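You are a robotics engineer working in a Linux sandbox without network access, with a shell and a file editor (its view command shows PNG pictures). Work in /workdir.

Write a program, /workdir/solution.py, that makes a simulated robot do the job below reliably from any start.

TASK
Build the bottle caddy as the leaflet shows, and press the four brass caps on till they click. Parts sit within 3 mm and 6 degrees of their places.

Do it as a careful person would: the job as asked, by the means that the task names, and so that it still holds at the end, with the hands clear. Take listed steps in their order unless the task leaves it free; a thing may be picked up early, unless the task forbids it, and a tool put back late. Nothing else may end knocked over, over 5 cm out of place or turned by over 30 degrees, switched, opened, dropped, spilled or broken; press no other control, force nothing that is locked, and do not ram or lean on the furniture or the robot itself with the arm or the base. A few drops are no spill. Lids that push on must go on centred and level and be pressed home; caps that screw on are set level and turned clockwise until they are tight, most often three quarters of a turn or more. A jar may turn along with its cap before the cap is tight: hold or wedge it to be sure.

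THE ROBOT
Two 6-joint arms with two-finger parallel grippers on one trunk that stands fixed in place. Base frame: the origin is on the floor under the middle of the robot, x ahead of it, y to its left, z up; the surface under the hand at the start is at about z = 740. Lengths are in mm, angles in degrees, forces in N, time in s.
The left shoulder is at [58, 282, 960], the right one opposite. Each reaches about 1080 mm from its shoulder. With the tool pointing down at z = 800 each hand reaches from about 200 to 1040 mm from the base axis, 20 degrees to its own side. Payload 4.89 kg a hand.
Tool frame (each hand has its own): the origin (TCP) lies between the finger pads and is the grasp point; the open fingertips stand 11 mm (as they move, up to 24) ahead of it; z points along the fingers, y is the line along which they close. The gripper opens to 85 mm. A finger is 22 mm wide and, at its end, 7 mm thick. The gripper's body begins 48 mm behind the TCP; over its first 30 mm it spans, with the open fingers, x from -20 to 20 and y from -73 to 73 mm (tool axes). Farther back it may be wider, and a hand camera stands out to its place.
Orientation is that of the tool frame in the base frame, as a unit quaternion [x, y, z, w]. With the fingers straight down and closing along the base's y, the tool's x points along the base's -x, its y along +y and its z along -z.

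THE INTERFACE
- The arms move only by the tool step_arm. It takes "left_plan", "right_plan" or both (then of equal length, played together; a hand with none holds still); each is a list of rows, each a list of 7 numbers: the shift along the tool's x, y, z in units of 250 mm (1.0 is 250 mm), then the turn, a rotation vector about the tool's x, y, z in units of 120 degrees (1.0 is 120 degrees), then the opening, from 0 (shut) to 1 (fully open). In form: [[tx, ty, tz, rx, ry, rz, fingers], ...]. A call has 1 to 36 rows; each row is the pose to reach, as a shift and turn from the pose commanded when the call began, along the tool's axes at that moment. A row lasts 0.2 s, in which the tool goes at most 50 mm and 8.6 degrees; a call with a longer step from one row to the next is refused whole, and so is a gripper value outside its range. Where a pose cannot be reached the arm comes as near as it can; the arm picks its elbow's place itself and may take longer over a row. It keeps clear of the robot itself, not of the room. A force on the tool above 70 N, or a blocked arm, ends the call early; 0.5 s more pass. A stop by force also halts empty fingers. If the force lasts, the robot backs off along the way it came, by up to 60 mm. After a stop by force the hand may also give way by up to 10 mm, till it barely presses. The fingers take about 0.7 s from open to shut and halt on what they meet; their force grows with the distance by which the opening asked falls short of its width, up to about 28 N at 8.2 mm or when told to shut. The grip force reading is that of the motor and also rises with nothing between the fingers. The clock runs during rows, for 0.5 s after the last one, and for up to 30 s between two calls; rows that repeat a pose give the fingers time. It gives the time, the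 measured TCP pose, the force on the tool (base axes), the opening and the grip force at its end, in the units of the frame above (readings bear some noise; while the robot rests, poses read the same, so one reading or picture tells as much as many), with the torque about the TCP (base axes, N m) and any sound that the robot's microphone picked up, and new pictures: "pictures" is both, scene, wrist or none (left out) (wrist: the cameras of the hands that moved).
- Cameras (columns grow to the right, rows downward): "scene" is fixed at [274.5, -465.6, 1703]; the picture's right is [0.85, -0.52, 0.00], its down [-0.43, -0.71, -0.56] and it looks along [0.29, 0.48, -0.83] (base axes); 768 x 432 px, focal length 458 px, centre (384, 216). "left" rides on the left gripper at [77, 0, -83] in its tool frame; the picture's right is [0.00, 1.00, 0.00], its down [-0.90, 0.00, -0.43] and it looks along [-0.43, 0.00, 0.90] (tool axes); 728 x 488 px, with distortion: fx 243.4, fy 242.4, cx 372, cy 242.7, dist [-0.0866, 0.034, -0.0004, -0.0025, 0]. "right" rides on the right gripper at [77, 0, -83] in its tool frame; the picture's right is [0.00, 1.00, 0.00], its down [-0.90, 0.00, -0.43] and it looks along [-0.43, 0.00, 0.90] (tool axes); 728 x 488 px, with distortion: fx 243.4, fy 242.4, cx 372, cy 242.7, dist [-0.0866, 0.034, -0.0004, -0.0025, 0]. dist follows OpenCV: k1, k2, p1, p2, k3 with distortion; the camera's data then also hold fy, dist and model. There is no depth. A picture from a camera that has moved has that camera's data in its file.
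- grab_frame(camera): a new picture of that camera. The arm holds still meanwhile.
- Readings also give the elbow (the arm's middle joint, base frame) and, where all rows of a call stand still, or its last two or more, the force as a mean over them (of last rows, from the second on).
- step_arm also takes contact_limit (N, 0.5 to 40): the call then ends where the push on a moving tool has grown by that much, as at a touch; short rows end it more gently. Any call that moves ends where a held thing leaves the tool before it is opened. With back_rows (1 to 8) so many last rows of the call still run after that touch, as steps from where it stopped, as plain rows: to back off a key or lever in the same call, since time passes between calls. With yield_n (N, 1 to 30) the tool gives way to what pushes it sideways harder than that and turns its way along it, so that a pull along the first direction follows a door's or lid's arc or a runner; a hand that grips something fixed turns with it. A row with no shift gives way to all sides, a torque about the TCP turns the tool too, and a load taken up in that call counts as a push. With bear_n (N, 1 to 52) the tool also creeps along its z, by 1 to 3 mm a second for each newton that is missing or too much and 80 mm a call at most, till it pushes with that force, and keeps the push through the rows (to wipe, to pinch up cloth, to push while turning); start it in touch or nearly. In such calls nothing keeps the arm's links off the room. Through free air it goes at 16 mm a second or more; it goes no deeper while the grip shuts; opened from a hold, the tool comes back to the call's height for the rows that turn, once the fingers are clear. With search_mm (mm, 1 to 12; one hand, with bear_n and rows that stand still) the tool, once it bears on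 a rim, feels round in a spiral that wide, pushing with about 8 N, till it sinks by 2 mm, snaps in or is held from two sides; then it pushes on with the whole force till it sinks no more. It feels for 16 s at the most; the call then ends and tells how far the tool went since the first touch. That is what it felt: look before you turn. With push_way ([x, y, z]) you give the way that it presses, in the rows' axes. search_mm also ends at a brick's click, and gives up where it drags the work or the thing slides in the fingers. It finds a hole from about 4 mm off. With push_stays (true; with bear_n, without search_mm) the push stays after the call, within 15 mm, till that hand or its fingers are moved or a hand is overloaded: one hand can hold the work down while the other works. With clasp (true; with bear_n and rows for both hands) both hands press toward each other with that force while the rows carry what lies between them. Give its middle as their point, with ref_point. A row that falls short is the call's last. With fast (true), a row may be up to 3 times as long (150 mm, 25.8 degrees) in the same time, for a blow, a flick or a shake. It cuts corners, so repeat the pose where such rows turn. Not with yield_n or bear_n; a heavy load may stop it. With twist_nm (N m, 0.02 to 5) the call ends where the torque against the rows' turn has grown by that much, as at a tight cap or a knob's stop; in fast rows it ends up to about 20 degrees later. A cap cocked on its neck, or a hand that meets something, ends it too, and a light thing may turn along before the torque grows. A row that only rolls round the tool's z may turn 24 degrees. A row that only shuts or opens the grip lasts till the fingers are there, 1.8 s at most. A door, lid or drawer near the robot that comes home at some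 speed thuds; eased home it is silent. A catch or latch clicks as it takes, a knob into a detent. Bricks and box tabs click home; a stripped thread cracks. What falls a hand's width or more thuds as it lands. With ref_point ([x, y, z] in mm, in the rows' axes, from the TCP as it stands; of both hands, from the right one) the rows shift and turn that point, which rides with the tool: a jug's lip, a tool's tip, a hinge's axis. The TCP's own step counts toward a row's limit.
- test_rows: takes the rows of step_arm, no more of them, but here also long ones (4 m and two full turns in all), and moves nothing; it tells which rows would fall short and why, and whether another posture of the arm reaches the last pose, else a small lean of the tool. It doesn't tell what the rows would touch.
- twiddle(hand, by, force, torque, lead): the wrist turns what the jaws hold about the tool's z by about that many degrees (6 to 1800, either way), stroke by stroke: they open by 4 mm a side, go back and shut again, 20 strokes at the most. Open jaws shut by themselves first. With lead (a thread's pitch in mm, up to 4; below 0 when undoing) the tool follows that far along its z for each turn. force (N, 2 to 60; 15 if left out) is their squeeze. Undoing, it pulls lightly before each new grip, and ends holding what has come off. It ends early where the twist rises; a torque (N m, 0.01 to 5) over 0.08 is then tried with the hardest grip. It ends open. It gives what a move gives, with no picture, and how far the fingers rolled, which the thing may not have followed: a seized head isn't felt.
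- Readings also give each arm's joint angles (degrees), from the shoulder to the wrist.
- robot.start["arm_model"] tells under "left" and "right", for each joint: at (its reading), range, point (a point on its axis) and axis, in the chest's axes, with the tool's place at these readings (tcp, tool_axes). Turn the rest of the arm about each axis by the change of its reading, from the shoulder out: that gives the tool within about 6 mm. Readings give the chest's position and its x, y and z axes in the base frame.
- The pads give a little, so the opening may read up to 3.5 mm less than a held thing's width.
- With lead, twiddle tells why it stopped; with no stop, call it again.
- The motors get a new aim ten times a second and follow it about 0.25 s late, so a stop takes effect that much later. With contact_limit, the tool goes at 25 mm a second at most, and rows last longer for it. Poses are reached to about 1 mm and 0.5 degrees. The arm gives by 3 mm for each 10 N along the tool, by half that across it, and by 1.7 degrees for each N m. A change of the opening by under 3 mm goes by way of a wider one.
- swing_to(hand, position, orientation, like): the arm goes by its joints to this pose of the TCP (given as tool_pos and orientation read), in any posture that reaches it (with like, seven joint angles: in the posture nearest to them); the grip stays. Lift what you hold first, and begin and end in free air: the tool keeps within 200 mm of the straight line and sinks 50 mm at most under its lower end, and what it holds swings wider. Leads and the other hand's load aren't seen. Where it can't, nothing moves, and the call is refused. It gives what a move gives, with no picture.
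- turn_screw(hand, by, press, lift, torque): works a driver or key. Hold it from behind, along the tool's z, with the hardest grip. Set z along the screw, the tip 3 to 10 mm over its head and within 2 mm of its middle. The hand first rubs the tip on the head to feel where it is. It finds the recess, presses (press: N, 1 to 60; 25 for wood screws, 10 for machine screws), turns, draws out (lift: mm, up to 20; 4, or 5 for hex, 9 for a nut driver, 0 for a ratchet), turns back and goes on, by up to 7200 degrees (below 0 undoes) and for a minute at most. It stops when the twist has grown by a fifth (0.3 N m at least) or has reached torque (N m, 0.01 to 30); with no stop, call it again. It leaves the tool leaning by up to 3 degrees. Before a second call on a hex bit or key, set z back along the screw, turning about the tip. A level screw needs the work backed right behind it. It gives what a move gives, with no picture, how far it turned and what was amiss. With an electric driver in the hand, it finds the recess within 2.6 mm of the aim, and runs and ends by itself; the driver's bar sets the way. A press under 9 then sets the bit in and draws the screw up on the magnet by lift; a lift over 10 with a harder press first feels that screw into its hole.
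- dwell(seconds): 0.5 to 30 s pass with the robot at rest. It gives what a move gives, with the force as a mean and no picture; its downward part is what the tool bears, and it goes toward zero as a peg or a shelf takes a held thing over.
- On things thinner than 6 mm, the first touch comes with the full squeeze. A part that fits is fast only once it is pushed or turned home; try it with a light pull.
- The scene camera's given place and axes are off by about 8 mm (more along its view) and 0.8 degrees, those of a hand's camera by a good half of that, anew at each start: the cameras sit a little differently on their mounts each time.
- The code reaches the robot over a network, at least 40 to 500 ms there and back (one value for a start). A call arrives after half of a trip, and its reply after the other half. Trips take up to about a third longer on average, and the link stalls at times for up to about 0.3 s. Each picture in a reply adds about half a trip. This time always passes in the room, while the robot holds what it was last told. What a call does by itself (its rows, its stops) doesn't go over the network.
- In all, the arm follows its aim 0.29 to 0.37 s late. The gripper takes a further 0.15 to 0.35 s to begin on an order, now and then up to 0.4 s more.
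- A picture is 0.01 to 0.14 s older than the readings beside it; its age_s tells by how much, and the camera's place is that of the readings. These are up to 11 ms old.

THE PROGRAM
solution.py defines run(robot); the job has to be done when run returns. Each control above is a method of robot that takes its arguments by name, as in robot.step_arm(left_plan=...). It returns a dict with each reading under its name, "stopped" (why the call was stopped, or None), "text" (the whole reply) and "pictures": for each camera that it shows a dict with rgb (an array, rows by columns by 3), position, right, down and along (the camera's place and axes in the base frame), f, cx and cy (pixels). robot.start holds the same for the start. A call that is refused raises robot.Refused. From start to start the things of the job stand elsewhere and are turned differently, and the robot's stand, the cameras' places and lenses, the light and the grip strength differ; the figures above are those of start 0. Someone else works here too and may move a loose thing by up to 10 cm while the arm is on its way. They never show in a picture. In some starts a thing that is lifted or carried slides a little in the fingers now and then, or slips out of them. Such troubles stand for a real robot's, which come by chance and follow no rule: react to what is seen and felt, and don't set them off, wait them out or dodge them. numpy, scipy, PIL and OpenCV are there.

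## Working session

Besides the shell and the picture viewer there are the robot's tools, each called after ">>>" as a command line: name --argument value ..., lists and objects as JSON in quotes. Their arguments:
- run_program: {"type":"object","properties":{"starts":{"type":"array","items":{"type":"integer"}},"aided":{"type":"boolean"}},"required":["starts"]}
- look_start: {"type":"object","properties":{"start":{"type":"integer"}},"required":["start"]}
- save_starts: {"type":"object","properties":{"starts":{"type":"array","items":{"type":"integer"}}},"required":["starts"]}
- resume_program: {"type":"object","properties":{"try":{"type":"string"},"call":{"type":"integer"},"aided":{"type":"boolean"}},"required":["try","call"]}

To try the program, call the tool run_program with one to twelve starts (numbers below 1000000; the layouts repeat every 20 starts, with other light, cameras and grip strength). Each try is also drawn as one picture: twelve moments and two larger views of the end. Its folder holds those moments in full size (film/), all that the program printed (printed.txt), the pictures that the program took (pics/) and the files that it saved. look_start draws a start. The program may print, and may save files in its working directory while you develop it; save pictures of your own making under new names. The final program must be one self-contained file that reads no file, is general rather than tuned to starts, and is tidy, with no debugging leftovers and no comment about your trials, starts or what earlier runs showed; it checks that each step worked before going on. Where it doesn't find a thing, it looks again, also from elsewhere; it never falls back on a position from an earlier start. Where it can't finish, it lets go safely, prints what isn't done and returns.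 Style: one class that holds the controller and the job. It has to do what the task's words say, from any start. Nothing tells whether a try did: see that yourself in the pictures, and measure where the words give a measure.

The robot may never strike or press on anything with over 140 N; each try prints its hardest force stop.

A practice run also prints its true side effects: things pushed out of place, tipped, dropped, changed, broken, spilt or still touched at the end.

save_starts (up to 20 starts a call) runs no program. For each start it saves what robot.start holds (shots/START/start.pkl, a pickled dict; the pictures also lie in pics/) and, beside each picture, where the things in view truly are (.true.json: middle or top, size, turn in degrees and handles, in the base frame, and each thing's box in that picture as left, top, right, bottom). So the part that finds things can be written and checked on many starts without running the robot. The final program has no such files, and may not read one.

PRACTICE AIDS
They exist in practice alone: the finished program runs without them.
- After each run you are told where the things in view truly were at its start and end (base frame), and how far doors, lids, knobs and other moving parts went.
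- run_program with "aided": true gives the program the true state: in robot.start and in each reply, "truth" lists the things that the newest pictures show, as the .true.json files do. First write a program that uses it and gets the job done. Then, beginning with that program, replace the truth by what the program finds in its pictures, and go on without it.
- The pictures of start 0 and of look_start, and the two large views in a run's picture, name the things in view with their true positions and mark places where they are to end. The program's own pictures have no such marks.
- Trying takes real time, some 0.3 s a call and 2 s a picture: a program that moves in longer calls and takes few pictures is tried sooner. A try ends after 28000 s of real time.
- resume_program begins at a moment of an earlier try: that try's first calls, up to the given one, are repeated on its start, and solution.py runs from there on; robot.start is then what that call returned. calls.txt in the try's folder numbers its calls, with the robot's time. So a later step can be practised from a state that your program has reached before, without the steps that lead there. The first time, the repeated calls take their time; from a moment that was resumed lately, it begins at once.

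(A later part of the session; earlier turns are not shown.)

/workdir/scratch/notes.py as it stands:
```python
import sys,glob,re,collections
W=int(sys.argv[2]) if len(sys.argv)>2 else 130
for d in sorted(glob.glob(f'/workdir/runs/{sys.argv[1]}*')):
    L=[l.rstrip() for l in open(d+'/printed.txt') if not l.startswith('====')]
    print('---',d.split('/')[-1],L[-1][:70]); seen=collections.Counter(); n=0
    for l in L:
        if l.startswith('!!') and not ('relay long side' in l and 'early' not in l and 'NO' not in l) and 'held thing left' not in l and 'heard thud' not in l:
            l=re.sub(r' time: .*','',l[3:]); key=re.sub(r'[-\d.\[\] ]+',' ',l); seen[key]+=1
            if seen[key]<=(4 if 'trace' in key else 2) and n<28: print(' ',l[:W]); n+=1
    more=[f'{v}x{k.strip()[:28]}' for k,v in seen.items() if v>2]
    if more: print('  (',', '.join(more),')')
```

>>> run_program --starts '[101,103,105,106,107,108,109,110,111,112,114,117]'

```text
start 101: the program ran to its end; ended at 1539 s after 668 calls; force stops 0; side effects: none; picture: runs/014_start101/film.png
truly, at the start (base frame, mm): caddy base middle [644.0, -30.0, 750.0], turned -4.0 degrees; corner post middle [520.0, -200.0, 811.0], turned 90.0 degrees; corner post middle [580.0, -200.0, 811.0], turned 90.0 degrees; corner post middle [640.0, -200.0, 811.0], turned 90.0 degrees; corner post middle [700.0, -200.0, 811.0], turned 90.0 degrees; slotted divider middle [610.0, 195.0, 789.0], turned 0.0 degrees; short side middle [610.0, 269.0, 794.0], turned 0.0 degrees; long side middle [610.0, 343.0, 794.0], turned 0.0 degrees; slotted divider middle [610.0, 232.0, 789.0], turned 0.0 degrees; short side middle [610.0, 306.0, 794.0], turned 0.0 degrees; long side middle [610.0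, 380.0, 794.0], turned 0.0 degrees; handle board middle [610.0, 417.0, 850.0], turned 0.0 degrees; long rail middle [578.0, -386.0, 748.0], turned 2.0 degrees; short rail middle [612.0, -257.0, 748.0], turned -1.0 degrees; long rail middle [710.0, -457.0, 748.0], turned -1.0 degrees; short rail middle [646.0, -321.0, 748.0], turned -170.0 degrees
truly, at the end (base frame, mm): caddy base middle [644.0, -30.0, 750.0], turned -4.0 degrees; corner post middle [522.0, -102.0, 811.0], turned -4.0 degrees; corner post middle [766.0, 41.0, 811.0], turned 176.0 degrees; corner post middle [755.0, -118.0, 811.0], turned 86.0 degrees; corner post middle [533.0, 58.0, 811.0], turned -94.0 degrees; slotted divider middle [682.0, -33.0, 792.0], turned -94.0 degrees; short side middle [761.0, -39.0, 804.0], turned -94.0 degrees; long side middle [649.0, 50.0, 804.0], turned -4.0 degrees; slotted divider middle [606.0, -28.0, 792.0], turned -94.0 degrees; short side middle [527.0, -22.0, 804.0], turned -94.0 degrees; long side middle [638.0, -110.0, 804.0], turned -4.0 degrees; handle board middle [644.0, -31.0, 860.0], turned -4.0 degrees; long rail middle [638.0, -110.0, 858.0], turned -4.0 degrees; short rail middle [527.0, -22.0, 858.0], turned 86.0 degrees; long rail middle [650.0, 50.0, 858.0], turned -4.0 degrees; short rail middle [760.0, -39.0, 858.0], turned -94.0 degrees
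================================================================================================================================================================================================================================================================================================================================================================================================================================================================================================================================================================================================================================================================================================================================================================================================================================================================================================================================================================================================================================================================================================================================================================================================================================================================================================================================================================================================================================================================================================================================================================================================================================================================================================================================================================================================================================================================================================================================================================================================================================================================================================================================================================================================================================================================================================================================================================================================================================================================================================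===================================================================================================

start 103: the program ran to its end; ended at 1565 s after 718 calls; force stops 0; side effects: none; picture: runs/014_start103/film.png
truly, at the start (base frame, mm): caddy base middle [608.0, 12.0, 750.0], turned -136.0 degrees; corner post middle [470.0, -200.0, 811.0], turned 90.0 degrees; corner post middle [530.0, -200.0, 811.0], turned 90.0 degrees; corner post middle [590.0, -200.0, 811.0], turned 90.0 degrees; corner post middle [650.0, -200.0, 811.0], turned 90.0 degrees; slotted divider middle [560.0, 195.0, 789.0], turned 0.0 degrees; short side middle [560.0, 269.0, 794.0], turned 0.0 degrees; long side middle [560.0, 343.0, 794.0], turned 0.0 degrees; slotted divider middle [560.0, 232.0, 789.0], turned 0.0 degrees; short side middle [560.0, 306.0, 794.0], turned 0.0 degrees; long side middle [560.0, 380.0, 794.0], turned 0.0 degrees; handle board middle [560.0, 417.0, 850.0], turned 0.0 degrees; long rail middle [583.0, -387.0, 748.0], turned 2.0 degrees; short rail middle [619.0, -257.0, 748.0], turned -180.0 degrees; long rail middle [583.0, -474.0, 748.0], turned -167.0 degrees; short rail middle [633.0, -316.0, 748.0], turned -9.0 degrees
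truly, at the end (base frame, mm): caddy base middle [608.0, 12.0, 750.0], turned -136.0 degrees; corner post middle [468.0, -11.0, 811.0], turned -47.0 degrees; corner post middle [578.0, -127.0, 811.0], turned 44.0 degrees; corner post middle [748.0, 34.0, 811.0], turned 133.0 degrees; corner post middle [638.0, 150.0, 811.0], turned -137.0 degrees; slotted divider middle [635.0, 38.0, 792.0], turned -46.0 degrees; short side middle [693.0, 92.0, 804.0], turned -47.0 degrees; long side middle [662.0, -47.0, 804.0], turned 44.0 degrees; slotted divider middle [580.0, -15.0, 792.0], turned -46.0 degrees; short side middle [523.0, -69.0, 804.0], turned -47.0 degrees; long side middle [552.0, 69.0, 804.0], turned 44.0 degrees; handle board middle [607.0, 12.0, 860.0], turned 44.0 degrees; long rail middle [663.0, -47.0, 858.0], turned 43.0 degrees; short rail middle [522.0, -69.0, 858.0], turned 133.0 degrees; long rail middle [553.0, 70.0, 858.0], turned -136.0 degrees; short rail middle [694.0, 92.0, 858.0], turned 134.0 degrees
==========================================================================================================================================================================================================================================================================================================================================================================================================================================================================================================================================================================================================================================================================================================================================================================================================================================================================================================================================================================================================================================================================================================================================================================================================================================================================================================================================================================================================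=========================================================================================================================================================================================================================================================================================================================================================================================================================================================================================================================================================================================================================================================================================================================================================================================================================================================================================================================================================================================================================================================================================================================================================================================

start 105: the program ran to its end; ended at 1413 s after 727 calls; force stops 0; side effects: none; picture: runs/014_start105/film.png
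truly, at the start (base frame, mm): caddy base middle [602.0, 48.0, 750.0], turned -74.0 degrees; corner post middle [420.0, -150.0, 811.0], turned 90.0 degrees; corner post middle [480.0, -150.0, 811.0], turned 90.0 degrees; corner post middle [540.0, -150.0, 811.0], turned 90.0 degrees; corner post middle [600.0, -150.0, 811.0], turned 90.0 degrees; slotted divider middle [510.0, 245.0, 789.0], turned 0.0 degrees; short side middle [510.0, 319.0, 794.0], turned 0.0 degrees; long side middle [510.0, 393.0, 794.0], turned 0.0 degrees; slotted divider middle [510.0, 282.0, 789.0], turned 0.0 degrees; short side middle [510.0, 356.0, 794.0], turned 0.0 degrees; long side middle [510.0, 430.0, 794.0], turned 0.0 degrees; handle board middle [510.0, 467.0, 850.0], turned 0.0 degrees; long rail middle [596.0, -317.0, 748.0], turned -179.0 degrees; short rail middle [448.0, -474.0, 748.0], turned 27.0 degrees; long rail middle [534.0, -381.0, 748.0], turned 0.0 degrees; short rail middle [431.0, -235.0, 748.0], turned -7.0 degrees
truly, at the end (base frame, mm): caddy base middle [601.0, 48.0, 750.0], turned -74.0 degrees; corner post middle [493.0, 139.0, 812.0], turned -74.0 degrees; corner post middle [556.0, -87.0, 811.0], turned 16.0 degrees; corner post middle [710.0, -44.0, 811.0], turned 105.0 degrees; slotted divider middle [591.0, 85.0, 792.0], turned 16.0 degrees; short side middle [570.0, 161.0, 804.0], turned 15.0 degrees; long side middle [679.0, 69.0, 804.0], turned -74.0 degrees; slotted divider middle [611.0, 11.0, 792.0], turned 16.0 degrees; short side middle [633.0, -65.0, 804.0], turned 16.0 degrees; long side middle [524.0, 26.0, 804.0], turned -74.0 degrees; handle board middle [600.0, 48.0, 860.0], turned -75.0 degrees; long rail middle [679.0, 69.0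, 858.0], turned -74.0 degrees; short rail middle [633.0, -66.0, 858.0], turned 15.0 degrees; long rail middle [524.0, 26.0, 858.0], turned 106.0 degrees; short rail middle [569.0, 160.0, 858.0], turned 16.0 degrees; post cap middle [556.0, -87.0, 876.0], turned 86.0 degrees
============================================================================================================================================================================================================================================================================================================================================================================================================================================================================================================================================================================================================================================================================================================================================================================================================================================================================================================================================================================================================================================================================================================================================================================================================================================================================================================================================================================================================================================================================================================================================================================================================================================================================================================================================================================================================================================================================================================================================================================================================================================================================================================================================================================================================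=======================================================================================================================================================================================================================================================================================================================================================================================

start 106: the program ran to its end; ended at 1991 s after 873 calls; force stops 0; side effects: none; picture: runs/014_start106/film.png
truly, at the start (base frame, mm): caddy base middle [486.0, -22.0, 750.0], turned 25.0 degrees; corner post middle [420.0, -200.0, 811.0], turned 90.0 degrees; corner post middle [480.0, -200.0, 811.0], turned 90.0 degrees; corner post middle [540.0, -200.0, 811.0], turned 90.0 degrees; corner post middle [600.0, -200.0, 811.0], turned 90.0 degrees; slotted divider middle [510.0, 195.0, 789.0], turned 0.0 degrees; short side middle [510.0, 269.0, 794.0], turned 0.0 degrees; long side middle [510.0, 343.0, 794.0], turned 0.0 degrees; slotted divider middle [510.0, 232.0, 789.0], turned 0.0 degrees; short side middle [510.0, 306.0, 794.0], turned 0.0 degrees; long side middle [510.0, 380.0, 794.0], turned 0.0 degrees; handle board middle [510.0, 417.0, 850.0], turned 0.0 degrees; long rail middle [500.0, -335.0, 748.0], turned -1.0 degrees; short rail middle [536.0, -506.0, 748.0], turned -6.0 degrees; long rail middle [578.0, -404.0, 748.0], turned -2.0 degrees; short rail middle [682.0, -213.0, 748.0], turned -93.0 degrees
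truly, at the end (base frame, mm): caddy base middle [486.0, -22.0, 750.0], turned 25.0 degrees; corner post middle [412.0, -144.0, 812.0], turned 25.0 degrees; corner post middle [346.0, 2.0, 811.0], turned -65.0 degrees; corner post middle [626.0, -46.0, 812.0], turned 115.0 degrees; corner post middle [559.0, 99.0, 811.0], turned -155.0 degrees; slotted divider middle [521.0, -7.0, 792.0], turned -65.0 degrees; short side middle [592.0, 26.0, 804.0], turned -65.0 degrees; long side middle [452.0, 51.0, 804.0], turned 25.0 degrees; slotted divider middle [452.0, -38.0, 792.0], turned -65.0 degrees; short side middle [378.0, -70.0, 804.0], turned -65.0 degrees; long side middle [519.0, -95.0, 804.0], turned 25.0 degrees; handle board middle [486.0, -22.0, 860.0], turned 25.0 degrees; long rail middle [519.0, -95.0, 858.0], turned 25.0 degrees; short rail middle [592.0, 27.0, 858.0], turned 115.0 degrees; long rail middle [452.0, 51.0, 858.0], turned 25.0 degrees; short rail middle [379.0, -71.0, 858.0], turned -65.0 degrees
==============================================================================================================================================================================================================================================================================================================================================================================================================================================================================================================================================================================================================================================================================================================================================================================================================================================================================================================================================================================================================================================================================================================================================================================================================================================================================================================================================================================================================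=====================================================================================================================================================================================================================================================================================================================================================================================================================================================================================================================================================================================================================================================================================================================================================================================================================================================================================================================================================================================================================================================================================================================================================================================

start 107: the program ran to its end; ended at 1292 s after 649 calls; force stops 0; side effects: none; picture: runs/014_start107/film.png
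truly, at the start (base frame, mm): caddy base middle [604.0, 6.0, 750.0], turned -79.0 degrees; corner post middle [520.0, -200.0, 811.0], turned 90.0 degrees; corner post middle [580.0, -200.0, 811.0], turned 90.0 degrees; corner post middle [640.0, -200.0, 811.0], turned 90.0 degrees; corner post middle [700.0, -200.0, 811.0], turned 90.0 degrees; slotted divider middle [610.0, 195.0, 789.0], turned 0.0 degrees; short side middle [610.0, 269.0, 794.0], turned 0.0 degrees; long side middle [610.0, 343.0, 794.0], turned 0.0 degrees; slotted divider middle [610.0, 232.0, 789.0], turned 0.0 degrees; short side middle [610.0, 306.0, 794.0], turned 0.0 degrees; long side middle [610.0, 380.0, 794.0], turned 0.0 degrees; handle board middle [610.0, 417.0, 850.0], turned 0.0 degrees; long rail middle [619.0, -402.0, 748.0], turned 2.0 degrees; short rail middle [630.0, -256.0, 748.0], turned 1.0 degrees; long rail middle [573.0, -478.0, 748.0], turned 9.0 degrees; short rail middle [719.0, -317.0, 748.0], turned 174.0 degrees
truly, at the end (base frame, mm): caddy base middle [603.0, 7.0, 750.0], turned -79.0 degrees; corner post middle [546.0, -123.0, 811.0], turned 11.0 degrees; corner post middle [660.0, 137.0, 811.0], turned -169.0 degrees; corner post middle [703.0, -94.0, 811.0], turned 101.0 degrees; corner post middle [502.0, 107.0, 811.0], turned -79.0 degrees; slotted divider middle [595.0, 45.0, 792.0], turned 11.0 degrees; short side middle [581.0, 122.0, 804.0], turned 11.0 degrees; long side middle [682.0, 22.0, 804.0], turned -79.0 degrees; slotted divider middle [610.0, -30.0, 792.0], turned 11.0 degrees; short side middle [625.0, -109.0, 804.0], turned 11.0 degrees; long side middle [524.0, -8.0, 804.0], turned -79.0 degrees; handle board middle [603.0,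 8.0, 860.0], turned -78.0 degrees; long rail middle [682.0, 22.0, 858.0], turned 101.0 degrees; short rail middle [625.0, -108.0, 858.0], turned 11.0 degrees; long rail middle [524.0, -8.0, 858.0], turned 101.0 degrees; short rail middle [581.0, 122.0, 858.0], turned -170.0 degrees
====================================================================================================================================================================================================================================================================================================================================================================================================================================================================================================================================================================================================================================================================================================================================================================================================================================================================================================================================================================================================================================================================================================================================================================================================================================================================================================================================================================================================================================================================================================================================================================================================================================================================================================================================================================================================================================================================================================================================================================================================================================================================================================================================================================================================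===============================================================================================================================================================================================================================================================================================================================================================================================

start 108: the program ran to its end; ended at 1552 s after 709 calls; force stops 0; side effects: none; picture: runs/014_start108/film.png
truly, at the start (base frame, mm): caddy base middle [626.0, 104.0, 750.0], turned -12.0 degrees; corner post middle [570.0, -150.0, 811.0], turned 90.0 degrees; corner post middle [630.0, -150.0, 811.0], turned 90.0 degrees; corner post middle [690.0, -150.0, 811.0], turned 90.0 degrees; corner post middle [750.0, -150.0, 811.0], turned 90.0 degrees; slotted divider middle [660.0, 245.0, 789.0], turned 0.0 degrees; short side middle [660.0, 319.0, 794.0], turned 0.0 degrees; long side middle [660.0, 393.0, 794.0], turned 0.0 degrees; slotted divider middle [660.0, 282.0, 789.0], turned 0.0 degrees; short side middle [660.0, 356.0, 794.0], turned 0.0 degrees; long side middle [660.0, 430.0, 794.0], turned 0.0 degrees; handle board middle [660.0, 467.0, 850.0], turned 0.0 degrees; long rail middle [703.0, -220.0, 748.0], turned -179.0 degrees; short rail middle [848.0, -43.0, 748.0], turned 76.0 degrees; long rail middle [644.0, -377.0, 748.0], turned 0.0 degrees; short rail middle [752.0, -288.0, 748.0], turned 11.0 degrees
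truly, at the end (base frame, mm): caddy base middle [626.0, 104.0, 750.0], turned -12.0 degrees; corner post middle [757.0, 158.0, 811.0], turned 168.0 degrees; corner post middle [725.0, 2.0, 811.0], turned 78.0 degrees; corner post middle [528.0, 206.0, 811.0], turned -102.0 degrees; corner post middle [496.0, 50.0, 812.0], turned -12.0 degrees; slotted divider middle [663.0, 96.0, 792.0], turned -102.0 degrees; short side middle [741.0, 80.0, 804.0], turned -102.0 degrees; long side middle [642.0, 183.0, 804.0], turned -12.0 degrees; slotted divider middle [589.0, 112.0, 792.0], turned -102.0 degrees; short side middle [511.0, 128.0, 804.0], turned -102.0 degrees; long side middle [609.0, 26.0, 804.0], turned -12.0 degrees; handle board middle [625.0, 105.0, 860.0], turned -12.0 degrees; long rail middle [610.0, 25.0, 858.0], turned 168.0 degrees; short rail middle [511.0, 128.0, 858.0], turned 78.0 degrees; long rail middle [642.0, 183.0, 858.0], turned -12.0 degrees; short rail middle [741.0, 80.0, 858.0], turned 78.0 degrees
=======================================================================================================================================================================================================================================================================================================================================================================================================================================================================================================================================================================================================================================================================================================================================================================================================================================================================================================================================================================================================================================================================================================================================================================================================================================================================================================================================================================================================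============================================================================================================================================================================================================================================================================================================================================================================================================================================================================================================================================================================================================================================================================================================================================================================================================================================================================================================================================================================================================================================================================================================================================================================================

start 109: the program ran to its end; ended at 1858 s after 720 calls; force stops 0; side effects: none; picture: runs/014_start109/film.png
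truly, at the start (base frame, mm): caddy base middle [601.0, -6.0, 750.0], turned -90.0 degrees; corner post middle [470.0, -200.0, 811.0], turned 90.0 degrees; corner post middle [530.0, -200.0, 811.0], turned 90.0 degrees; corner post middle [590.0, -200.0, 811.0], turned 90.0 degrees; corner post middle [650.0, -200.0, 811.0], turned 90.0 degrees; slotted divider middle [560.0, 195.0, 789.0], turned 0.0 degrees; short side middle [560.0, 269.0, 794.0], turned 0.0 degrees; long side middle [560.0, 343.0, 794.0], turned 0.0 degrees; slotted divider middle [560.0, 232.0, 789.0], turned 0.0 degrees; short side middle [560.0, 306.0, 794.0], turned 0.0 degrees; long side middle [560.0, 380.0, 794.0], turned 0.0 degrees; handle board middle [560.0, 417.0, 850.0], turned 0.0 degrees; long rail middle [740.0, -204.0, 748.0], turned 92.0 degrees; short rail middle [600.0, -247.0, 748.0], turned 1.0 degrees; long rail middle [720.0, -456.0, 748.0], turned 167.0 degrees; short rail middle [615.0, -309.0, 748.0], turned 2.0 degrees
truly, at the end (base frame, mm): caddy base middle [602.0, -9.0, 750.0], turned -90.0 degrees; corner post middle [521.0, -126.0, 812.0], turned -1.0 degrees; corner post middle [681.0, -127.0, 811.0], turned 89.0 degrees; corner post middle [522.0, 109.0, 812.0], turned -90.0 degrees; slotted divider middle [602.0, 30.0, 792.0], turned 0.0 degrees; short side middle [603.0, 108.0, 804.0], turned 0.0 degrees; long side middle [682.0, -10.0, 804.0], turned -90.0 degrees; slotted divider middle [602.0, -46.0, 792.0], turned 0.0 degrees; short side middle [602.0, -126.0, 804.0], turned 0.0 degrees; long side middle [521.0, -8.0, 804.0], turned -90.0 degrees; handle board middle [602.0, -8.0, 860.0], turned -90.0 degrees; long rail middle [521.0, -8.0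, 858.0], turned -90.0 degrees; short rail middle [601.0, -126.0, 858.0], turned 0.0 degrees; long rail middle [682.0, -10.0, 858.0], turned -90.0 degrees; short rail middle [602.0, 108.0, 858.0], turned -1.0 degrees; post cap middle [521.0, -126.0, 876.0], turned 80.0 degrees
==========================================================================================================================================================================================================================================================================================================================================================================================================================================================================================================================================================================================================================================================================================================================================================================================================================================================================================================================================================================================================================================================================================================================================================================================================================================================================================================================================================================================================================================================================================================================================================================================================================================================================================================================================================================================================================================================================================================================================================================================================================================================================================================================================================================================================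=========================================================================================================================================================================================================================================================================================================================================================================================

start 110: the program ran to its end; ended at 1401 s after 726 calls; force stops 0; side effects: none; picture: runs/014_start110/film.png
truly, at the start (base frame, mm): caddy base middle [653.0, 89.0, 750.0], turned 86.0 degrees; corner post middle [470.0, -100.0, 811.0], turned 90.0 degrees; corner post middle [530.0, -100.0, 811.0], turned 90.0 degrees; corner post middle [590.0, -100.0, 811.0], turned 90.0 degrees; corner post middle [650.0, -100.0, 811.0], turned 90.0 degrees; slotted divider middle [560.0, 295.0, 789.0], turned 0.0 degrees; short side middle [560.0, 369.0, 794.0], turned 0.0 degrees; long side middle [560.0, 443.0, 794.0], turned 0.0 degrees; slotted divider middle [560.0, 332.0, 789.0], turned 0.0 degrees; short side middle [560.0, 406.0, 794.0], turned 0.0 degrees; long side middle [560.0, 480.0, 794.0], turned 0.0 degrees; handle board middle [560.0, 517.0, 850.0], turned 0.0 degrees; long rail middle [607.0, -278.0, 748.0], turned -3.0 degrees; short rail middle [645.0, -160.0, 748.0], turned 11.0 degrees; long rail middle [625.0, -401.0, 748.0], turned -179.0 degrees; short rail middle [418.0, -76.0, 748.0], turned 91.0 degrees
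truly, at the end (base frame, mm): caddy base middle [653.0, 89.0, 750.0], turned 86.0 degrees; corner post middle [581.0, 212.0, 812.0], turned -94.0 degrees; corner post middle [741.0, 200.0, 811.0], turned 176.0 degrees; corner post middle [725.0, -33.0, 811.0], turned 86.0 degrees; corner post middle [565.0, -23.0, 811.0], turned -4.0 degrees; slotted divider middle [655.0, 127.0, 792.0], turned -4.0 degrees; short side middle [661.0, 206.0, 804.0], turned -4.0 degrees; long side middle [733.0, 83.0, 804.0], turned -94.0 degrees; slotted divider middle [650.0, 51.0, 792.0], turned -4.0 degrees; short side middle [644.0, -28.0, 804.0], turned -4.0 degrees; long side middle [573.0, 94.0, 804.0], turned -94.0 degrees; handle board middle [652.0, 89.0, 860.0], turned -94.0 degrees; long rail middle [733.0, 83.0, 858.0], turned 86.0 degrees; short rail middle [645.0, -28.0, 858.0], turned -4.0 degrees; long rail middle [573.0, 94.0, 858.0], turned -94.0 degrees; short rail middle [662.0, 205.0, 858.0], turned 176.0 degrees
=================================================================================================================================================================================================================================================================================================================================================================================================================================================================================================================================================================================================================================================================================================================================================================================================================================================================================================================================================================================================================================================================================================================================================================================================================================================================================================================================================================================================================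==================================================================================================================================================================================================================================================================================================================================================================================================================================================================================================================================================================================================================================================================================================================================================================================================================================================================================================================================================================================================================================================================================================================================================================================

start 111: the program ran to its end; ended at 2416 s after 812 calls; force stops 0; side effects: none; picture: runs/014_start111/film.png
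truly, at the start (base frame, mm): caddy base middle [643.0, 41.0, 750.0], turned 7.0 degrees; corner post middle [520.0, -200.0, 811.0], turned 90.0 degrees; corner post middle [580.0, -200.0, 811.0], turned 90.0 degrees; corner post middle [640.0, -200.0, 811.0], turned 90.0 degrees; corner post middle [700.0, -200.0, 811.0], turned 90.0 degrees; slotted divider middle [610.0, 195.0, 789.0], turned 0.0 degrees; short side middle [610.0, 269.0, 794.0], turned 0.0 degrees; long side middle [610.0, 343.0, 794.0], turned 0.0 degrees; slotted divider middle [610.0, 232.0, 789.0], turned 0.0 degrees; short side middle [610.0, 306.0, 794.0], turned 0.0 degrees; long side middle [610.0, 380.0, 794.0], turned 0.0 degrees; handle board middle [610.0, 417.0, 850.0], turned 0.0 degrees; long rail middle [634.0, -382.0, 748.0], turned -2.0 degrees; short rail middle [606.0, -277.0, 748.0], turned 17.0 degrees; long rail middle [740.0, -495.0, 748.0], turned 11.0 degrees; short rail middle [784.0, -192.0, 748.0], turned 88.0 degrees
truly, at the end (base frame, mm): caddy base middle [645.0, 41.0, 750.0], turned 7.0 degrees; corner post middle [539.0, -53.0, 811.0], turned 6.0 degrees; corner post middle [758.0, 138.0, 824.0], turned -167.0 degrees; corner post middle [779.0, -22.0, 824.0], turned 91.0 degrees; corner post middle [519.0, 106.0, 811.0], turned -82.0 degrees; slotted divider middle [690.0, 47.0, 791.0], turned -83.0 degrees; short side middle [610.0, 195.0, 794.0], turned 0.0 degrees; long side middle [635.0, 121.0, 804.0], turned 7.0 degrees; slotted divider middle [607.0, 36.0, 792.0], turned -83.0 degrees; long side middle [655.0, -38.0, 804.0], turned 7.0 degrees; long rail middle [634.0, -382.0, 748.0], turned -2.0 degrees; short rail middle [606.0, -277.0,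 748.0], turned 17.0 degrees; long rail middle [740.0, -495.0, 748.0], turned 11.0 degrees; short rail middle [784.0, -192.0, 748.0], turned 88.0 degrees; post cap middle [451.0, -525.0, 749.0], turned -165.0 degrees; post cap middle [464.0, -369.0, 749.0], turned 162.0 degrees
=========================================================================================================================================================================================================================================================================================================================================================================================================================================================================================================================================================================================================================================================================================================================================================================================================================================================================================================================================================================================================================================================================================================================================================================================================================================================================================================================================================================================================================================================================================================================================================================================================================================================================================================================================================================================================================================================================================================================================================================================================================================================================================================================================================================================================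==========================================================================================================================================================================================================================================================================================================================================================================================

start 112: the program ran to its end; ended at 1269 s after 672 calls; force stops 0; side effects: none; picture: runs/014_start112/film.png
truly, at the start (base frame, mm): caddy base middle [560.0, 208.0, 750.0], turned -4.0 degrees; corner post middle [520.0, -50.0, 811.0], turned 90.0 degrees; corner post middle [580.0, -50.0, 811.0], turned 90.0 degrees; corner post middle [640.0, -50.0, 811.0], turned 90.0 degrees; corner post middle [700.0, -50.0, 811.0], turned 90.0 degrees; slotted divider middle [610.0, 345.0, 789.0], turned 0.0 degrees; short side middle [610.0, 419.0, 794.0], turned 0.0 degrees; long side middle [610.0, 493.0, 794.0], turned 0.0 degrees; slotted divider middle [610.0, 382.0, 789.0], turned 0.0 degrees; short side middle [610.0, 456.0, 794.0], turned 0.0 degrees; long side middle [610.0, 530.0, 794.0], turned 0.0 degrees; handle board middle [610.0, 567.0, 850.0], turned 0.0 degrees; long rail middle [606.0, -219.0, 748.0], turned 0.0 degrees; short rail middle [752.0, 12.0, 748.0], turned 82.0 degrees; long rail middle [602.0, -278.0, 748.0], turned -3.0 degrees; short rail middle [672.0, -396.0, 748.0], turned 161.0 degrees
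truly, at the end (base frame, mm): caddy base middle [561.0, 209.0, 750.0], turned -4.0 degrees; corner post middle [449.0, 297.0, 811.0], turned -94.0 degrees; corner post middle [671.0, 121.0, 811.0], turned 86.0 degrees; corner post middle [438.0, 138.0, 812.0], turned -4.0 degrees; slotted divider middle [598.0, 206.0, 792.0], turned -94.0 degrees; long side middle [566.0, 289.0, 804.0], turned -4.0 degrees; slotted divider middle [522.0, 212.0, 792.0], turned -94.0 degrees; short side middle [444.0, 217.0, 804.0], turned -94.0 degrees; long side middle [554.0, 129.0, 804.0], turned -4.0 degrees; handle board middle [560.0, 209.0, 860.0], turned -4.0 degrees; long rail middle [567.0, 289.0, 858.0], turned -4.0 degrees; short rail middle [443.0, 218.0, 858.0], turned -94.0 degrees; long rail middle [555.0, 129.0, 858.0], turned -4.0 degrees; short rail middle [677.0, 200.0, 858.0], turned -94.0 degrees; post cap middle [449.0, 297.0, 876.0], turned 21.0 degrees; post cap middle [438.0, 138.0, 876.0], turned -31.0 degrees
===============================================================================================================================================================================================================================================================================================================================================================================================================================================================================================================================================================================================================================================================================================================================================================================================================================================================================================================================================================================================================================================================================================================================================================================================================================================================================================================================================================================================================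====================================================================================================================================================================================================================================================================================================================================================================================================================================================================================================================================================================================================================================================================================================================================================================================================================================================================================================================================================================================================================================================================================================================================================================================

start 114: the program ran to its end; ended at 1829 s after 784 calls; force stops 0; side effects: none; picture: runs/014_start114/film.png
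truly, at the start (base frame, mm): caddy base middle [560.0, 53.0, 750.0], turned 176.0 degrees; corner post middle [470.0, -200.0, 811.0], turned 90.0 degrees; corner post middle [530.0, -200.0, 811.0], turned 90.0 degrees; corner post middle [590.0, -200.0, 811.0], turned 90.0 degrees; corner post middle [650.0, -200.0, 811.0], turned 90.0 degrees; slotted divider middle [560.0, 195.0, 789.0], turned 0.0 degrees; short side middle [560.0, 269.0, 794.0], turned 0.0 degrees; long side middle [560.0, 343.0, 794.0], turned 0.0 degrees; slotted divider middle [560.0, 232.0, 789.0], turned 0.0 degrees; short side middle [560.0, 306.0, 794.0], turned 0.0 degrees; long side middle [560.0, 380.0, 794.0], turned 0.0 degrees; handle board middle [560.0, 417.0, 850.0], turned 0.0 degrees; long rail middle [588.0, -381.0, 748.0], turned -1.0 degrees; short rail middle [405.0, -399.0, 748.0], turned 82.0 degrees; long rail middle [713.0, -468.0, 748.0], turned -14.0 degrees; short rail middle [601.0, -317.0, 748.0], turned -14.0 degrees
truly, at the end (base frame, mm): caddy base middle [560.0, 53.0, 750.0], turned 176.0 degrees; corner post middle [437.0, -19.0, 812.0], turned -4.0 degrees; corner post middle [671.0, -35.0, 811.0], turned 86.0 degrees; corner post middle [449.0, 141.0, 811.0], turned -94.0 degrees; corner post middle [682.0, 125.0, 811.0], turned 176.0 degrees; slotted divider middle [597.0, 51.0, 792.0], turned -94.0 degrees; short side middle [677.0, 46.0, 804.0], turned -94.0 degrees; long side middle [565.0, 133.0, 804.0], turned -4.0 degrees; slotted divider middle [522.0, 55.0, 792.0], turned -94.0 degrees; short side middle [443.0, 60.0, 804.0], turned -94.0 degrees; long side middle [554.0, -27.0, 804.0], turned -4.0 degrees; handle board middle [560.0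, 53.0, 860.0], turned -3.0 degrees; long rail middle [555.0, -27.0, 858.0], turned -4.0 degrees; short rail middle [443.0, 61.0, 858.0], turned -94.0 degrees; long rail middle [565.0, 133.0, 858.0], turned -4.0 degrees; short rail middle [677.0, 45.0, 858.0], turned 86.0 degrees
=======================================================================================================================================================================================================================================================================================================================================================================================================================================================================================================================================================================================================================================================================================================================================================================================================================================================================================================================================================================================================================================================================================================================================================================================================================================================================================================================================================================================================================================================================================================================================================================================================================================================================================================================================================================================================================================================================================================================================================================================================================================================================================================================================================================================================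============================================================================================================================================================================================================================================================================================================================================================================================

start 117: the program ran to its end; ended at 2623 s after 977 calls; force stops 0; side effects: none; picture: runs/014_start117/film.png
truly, at the start (base frame, mm): caddy base middle [618.0, 58.0, 750.0], turned 8.0 degrees; corner post middle [470.0, -150.0, 811.0], turned 90.0 degrees; corner post middle [530.0, -150.0, 811.0], turned 90.0 degrees; corner post middle [590.0, -150.0, 811.0], turned 90.0 degrees; corner post middle [650.0, -150.0, 811.0], turned 90.0 degrees; slotted divider middle [560.0, 245.0, 789.0], turned 0.0 degrees; short side middle [560.0, 319.0, 794.0], turned 0.0 degrees; long side middle [560.0, 393.0, 794.0], turned 0.0 degrees; slotted divider middle [560.0, 282.0, 789.0], turned 0.0 degrees; short side middle [560.0, 356.0, 794.0], turned 0.0 degrees; long side middle [560.0, 430.0, 794.0], turned 0.0 degrees; handle board middle [560.0, 467.0, 850.0], turned 0.0 degrees; long rail middle [581.0, -477.0, 748.0], turned -152.0 degrees; short rail middle [762.0, -267.0, 748.0], turned -151.0 degrees; long rail middle [622.0, -370.0, 748.0], turned -1.0 degrees; short rail middle [505.0, -257.0, 748.0], turned 2.0 degrees
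truly, at the end (base frame, mm): caddy base middle [618.0, 58.0, 750.0], turned 8.0 degrees; corner post middle [513.0, -38.0, 812.0], turned 8.0 degrees; corner post middle [722.0, 154.0, 811.0], turned -172.0 degrees; corner post middle [490.0, 120.0, 811.0], turned -82.0 degrees; corner post middle [745.0, -4.0, 811.0], turned 98.0 degrees; slotted divider middle [655.0, 64.0, 792.0], turned 98.0 degrees; short side middle [734.0, 76.0, 804.0], turned -82.0 degrees; long side middle [606.0, 138.0, 804.0], turned 8.0 degrees; slotted divider middle [580.0, 53.0, 792.0], turned -82.0 degrees; short side middle [501.0, 42.0, 804.0], turned -82.0 degrees; long side middle [629.0, -21.0, 804.0], turned 8.0 degrees; handle board middle [617.0, 59.0, 860.0], turned 8.0 degrees; long rail middle [629.0, -21.0, 858.0], turned -172.0 degrees; short rail middle [502.0, 41.0, 858.0], turned -82.0 degrees; long rail middle [606.0, 138.0, 858.0], turned 8.0 degrees; short rail middle [733.0, 75.0, 858.0], turned 98.0 degrees
=======================================================================================================================================================================================================================================================================================================================================================================================================================================================================================================================================================================================================================================================================================================================================================================================================================================================================================================================================================================================================================================================================================================================================================================================================================================================================================================================================================================================================================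============================================================================================================================================================================================================================================================================================================================================================================================================================================================================================================================================================================================================================================================================================================================================================================================================================================================================================================================================================================================================================================================================================================================================================================
```

```bash
cd /workdir; python3 scratch/notes.py 014 150
```

```text
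--- 014_start101 The caddy is built and all four caps clicked.
  487.2 post slid [-0.5 12.5 1.0]
  736.8 short side slid [-0.5 35.1 0.0]
  1242.2 cap TROUBLE the cap is not where it was
  1286.9 cap trace cap 20 views 149+7 [513 -415 740] yaw -1 tilt 5 sup 0.88 n 299 21s
  1348.0 cap trace cap 20 views 156+8 [513 -415 740] yaw -1 tilt 1 sup 0.89 n 293 37s
--- 014_start103 The caddy is built and all four caps clicked.
  30.4 survey survey (-60, 70)
  630.6 long side stuck at 18.4
  652.2 long side stuck at 18.2
  975.3 handle STRAIGHTEN
  996.2 handle STRAIGHTEN
--- 014_start105 The caddy is built and all four caps clicked.
  116.1 cal survey (-60, 70)
  171.6 cal relay cap early limit inf 36s right [6 0 27] z[-0.3 0.0 -1.0] t20 o34 c30.7 to [410 -25 740] yaw 30 tilt 0 c31.8
  219.3 cal relay cap early limit inf 31s right [6 0 27] z[-0.3 0.0 -1.0] t20 o34 c29.3 to [435 50 740] yaw 30 tilt 0 c30.4
  1007.8 long rail stuck at 11.7
  1007.8 long rail slid [2.2 -0.9 -5.6]
--- 014_start106 The caddy is built and all four caps clicked.
  705.2 long side stuck at 35.7
  705.2 long side slid [-5.1 20.7 0.8]
  726.7 long side stuck at 13.8
  726.7 long side slid [0.4 -4.1 -0.9]
  835.0 long side TROUBLE the long side did not go in
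  838.8 long side relay long side early limit inf 0s right [14 -0 90] z[-0.0 -0.0 -1.0] t6 o0 c0.0 to [510 232 750] yaw -180 tilt 0 c2.7
  960.3 long side trace long side 9 views 99+8 [514 232 750] yaw 180 tilt 0 sup 0.95 n 1010 57s
  1033.2 long side trace long side 9 views 107+8 [515 232 750] yaw 180 tilt 0 sup 0.92 n 1148 108s
  1033.2 long side in rack
  1262.9 handle STRAIGHTEN
  1284.4 handle STRAIGHTEN
  1485.1 short rail TROUBLE the short rail is not where it was
  1528.9 short rail trace short rail 18 views 166+7 [480 -554 739] yaw -2 tilt 0 sup 0.97 n 730 36s
  1604.2 short rail trace short rail 18 views 173+6 [480 -554 739] yaw 178 tilt 2 sup 0.96 n 1134 27s
  1658.0 short rail slid [-1.2 0.7 6.9]
  ( 6xlong side stuck at )
--- 014_start107 The caddy is built and all four caps clicked.
--- 014_start108 The caddy is built and all four caps clicked.
  775.5 short side TROUBLE the short side does not sit well
  814.9 short side trace short side 6 views 96+8 [741 80 760] yaw 78 tilt 0 sup 0.78 n 439 59s
  884.1 short side trace short side 6 views 104+8 [742 80 760] yaw 78 tilt 0 sup 0.84 n 440 41s
  884.1 short side in base seated
  1485.6 cap not reached left [-8.8 -5.7 0.2] [-0.1 -0.3 0.1] [420 520 1050] yaw 0 tilt 0
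  1489.2 cap SWUNG left [420 520 1080] yaw -0 tilt 0
--- 014_start109 The caddy is built and all four caps clicked.
  149.5 cal relay short rail early limit 12 42s NO PLAN
  236.3 divider relay short rail early limit 12 20s NO PLAN
  303.2 divider relay short rail early limit 12 10s NO PLAN
  388.9 post relay short rail early limit 12 8s NO PLAN
  475.8 post relay short rail early limit 12 6s NO PLAN
  656.6 post stuck at 6.9
  656.6 post slid [-0.3 6.7 2.0]
  750.0 long side relay short rail early limit 12 7s NO PLAN
  887.9 long side relay short rail early limit 12 9s NO PLAN
  962.6 short side relay short rail early limit 12 10s NO PLAN
  1039.1 short side relay short rail early limit 12 13s NO PLAN
  1095.8 handle slid [-0.5 33.4 -0.2]
  1144.1 handle relay short rail early limit 12 27s NO PLAN
  1221.5 long rail relay short rail early limit 12 10s NO PLAN
  1298.8 long rail relay short rail early limit 12 18s NO PLAN
  1373.7 short rail relay short rail early limit 12 9s NO PLAN
  1599.7 cap TROUBLE the cap is not where it was
  1654.6 cap trace cap 19 views 157+8 [493 -307 740] yaw 0 tilt 5 sup 0.94 n 299 16s
  1717.6 cap trace cap 19 views 165+8 [493 -307 741] yaw 0 tilt 0 sup 0.93 n 303 16s
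  ( 4xpost relay short rail early  )
--- 014_start110 The caddy is built and all four caps clicked.
  898.5 long rail stuck at 27.5
  1246.8 cap TROUBLE the cap is not where it was
  1289.2 cap trace cap 20 views 163+7 [482 -394 740] yaw 1 tilt 7 sup 0.92 n 281 10s
  1340.1 cap trace cap 20 views 170+8 [482 -394 740] yaw 0 tilt 3 sup 0.86 n 296 22s
--- 014_start111 Not done, still to be fitted: divider, post, short side, short side, h
  720.9 short side TROUBLE the short side does not sit well
  759.8 short side trace short side 6 views 97+8 [760 56 760] yaw 97 tilt 0 sup 0.83 n 439 69s
  827.7 short side trace short side 6 views 105+8 [765 57 760] yaw 97 tilt 3 sup 0.69 n 440 40s
  827.7 short side neighbour gone divider 4
  893.8 short side trace divider 4 views 113+8 [902 -31 812] yaw 85 tilt 147 sup 0.60 n 710 26s
  958.4 short side trace divider 4 views 121+8 [868 42 746] yaw -95 tilt 31 sup 0.59 n 865 41s
  1019.9 short side trace divider 4 views 129+8 [866 32 747] yaw 84 tilt 32 sup 0.57 n 735 91s
  1089.1 short side trace divider 4 views 137+8 [868 42 745] yaw -95 tilt 31 sup 0.56 n 920 39s
  1217.4 short side in base
  1217.4 short side relay short side early limit inf 3s left [0 0 75] z[0.0 0.0 -1.0] t6 o20 c1.7 to [610 195 750] yaw -180 tilt 0 c2.9
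  1335.1 short side trace short side 6 views 165+8 [610 195 751] yaw -180 tilt 0 sup 0.92 n 669 40s
  1403.1 short side trace short side 6 views 173+8 [610 195 750] yaw -180 tilt 0 sup 0.90 n 707 44s
  1403.1 short side in rack
  1403.1 short side neighbour gone post 12
  1473.6 short side trace post 12 views 181+8 [871 -43 770] yaw -25 tilt 92 sup 0.48 n 585 53s
  1546.2 short side trace post 12 views 189+8 [901 222 799] yaw -117 tilt 108 sup 0.38 n 611 44s
  1616.7 short side trace post 12 views 197+8 [874 36 770] yaw 179 tilt 88 sup 0.45 n 531 43s
  1688.3 short side trace post 12 views 205+8 [659 387 786] yaw 173 tilt 92 sup 0.53 n 623 49s
  2390.6 short side GIVE UP a post is nowhere on the table
  ( 4xshort side trace short side , 6xshort side trace divider vie, 14xshort side trace post views  )
--- 014_start112 The caddy is built and all four caps clicked.
  470.1 long side not reached right [-10.7 6.5 1.6] [-0.2 0.1 0.2] [420 -520 1050] yaw 0 tilt 0
  473.0 long side SWUNG right [420 -520 1080] yaw -0 tilt 0
  699.9 short side not reached right [-8.9 -4.8 3.8] [0.0 0.1 -0.1] [420 -520 1050] yaw 0 tilt 0
  702.8 short side SWUNG right [420 -520 1082] yaw 0 tilt 0
--- 014_start114 The caddy is built and all four caps clicked.
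  302.1 post TROUBLE the post slipped out of the fingers
  352.7 post trace post 13 views 44+8 [684 141 773] yaw 158 tilt 104 sup 0.91 n 916 48s
  427.2 post trace post 13 views 52+8 [685 142 773] yaw 158 tilt 104 sup 0.89 n 1028 56s
  427.2 post relay post early limit inf 3s left [0 0 76] z[0.0 0.0 -1.0] t24 o38 c3.6 to [590 -200 760] yaw 0 tilt 0 c31.1 GIVER right [0 6 33] z[-0.0 -
  594.3 post trace post 13 views 68+8 [591 -200 759] yaw -0 tilt 0 sup 0.84 n 541 44s
  667.4 post trace post 13 views 76+8 [591 -200 759] yaw 0 tilt 0 sup 0.88 n 868 103s
  667.4 post in stand
  750.0 post stuck at 5.6
  750.0 post slid [-0.4 5.0 0.2]
  1149.7 short side slid [2.7 33.4 -0.2]
  1406.4 long rail stuck at 11.6
  1406.4 long rail slid [1.7 -1.4 -5.6]
  ( 4xpost trace post views + yaw  )
--- 014_start117 The caddy is built and all four caps clicked.
  206.4 divider TROUBLE the divider slipped out of the fingers
  258.7 divider trace divider 4 views 30+8 [673 66 762] yaw -82 tilt 90 sup 0.99 n 854 27s
  327.6 divider trace divider 4 views 38+8 [673 66 762] yaw 98 tilt 90 sup 0.94 n 885 23s
  327.6 divider relay divider early limit inf 2s right [0 0 63] z[0.0 0.0 -1.0] t6 o20 c1.2 to [560 246 750] yaw 0 tilt 0 c65.2 GIVER left [-38 12 38] z
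  480.6 divider trace divider 4 views 54+8 [560 245 749] yaw -180 tilt 0 sup 0.92 n 706 38s
  550.7 divider trace divider 4 views 62+8 [560 245 749] yaw -180 tilt 0 sup 0.90 n 781 27s
  550.7 divider in rack
  710.7 post TROUBLE the post slipped out of the fingers
  768.1 post trace post 13 views 86+8 [822 -28 768] yaw -81 tilt 91 sup 0.55 n 613 97s
  845.1 post trace post 13 views 94+8 [829 -114 801] yaw -15 tilt 90 sup 0.39 n 719 57s
  922.5 post trace post 13 views 102+8 [600 -98 753] yaw 106 tilt 0 sup 0.86 n 680 62s
  999.2 post trace post 13 views 110+8 [600 -98 753] yaw 107 tilt 0 sup 0.86 n 846 118s
  999.2 post relay post early limit inf 3s left [0 0 76] z[0.0 0.0 -1.0] t24 o38 c1.5 to [590 -150 760] yaw -180 tilt 0 c2.8
  1209.6 post in stand
  1745.3 short side slid [-1.2 6.7 0.5]
  2007.9 long rail TROUBLE the long rail slipped out of the fingers
  2064.0 long rail trace long rail 16 views 220+8 [586 -451 740] yaw -154 tilt 3 sup 0.87 n 1204 35s
  2146.2 long rail trace long rail 16 views 228+8 [586 -451 739] yaw 26 tilt 2 sup 0.87 n 1432 30s
  ( 4xdivider trace divider views , 6xpost trace post views + yaw  )
```

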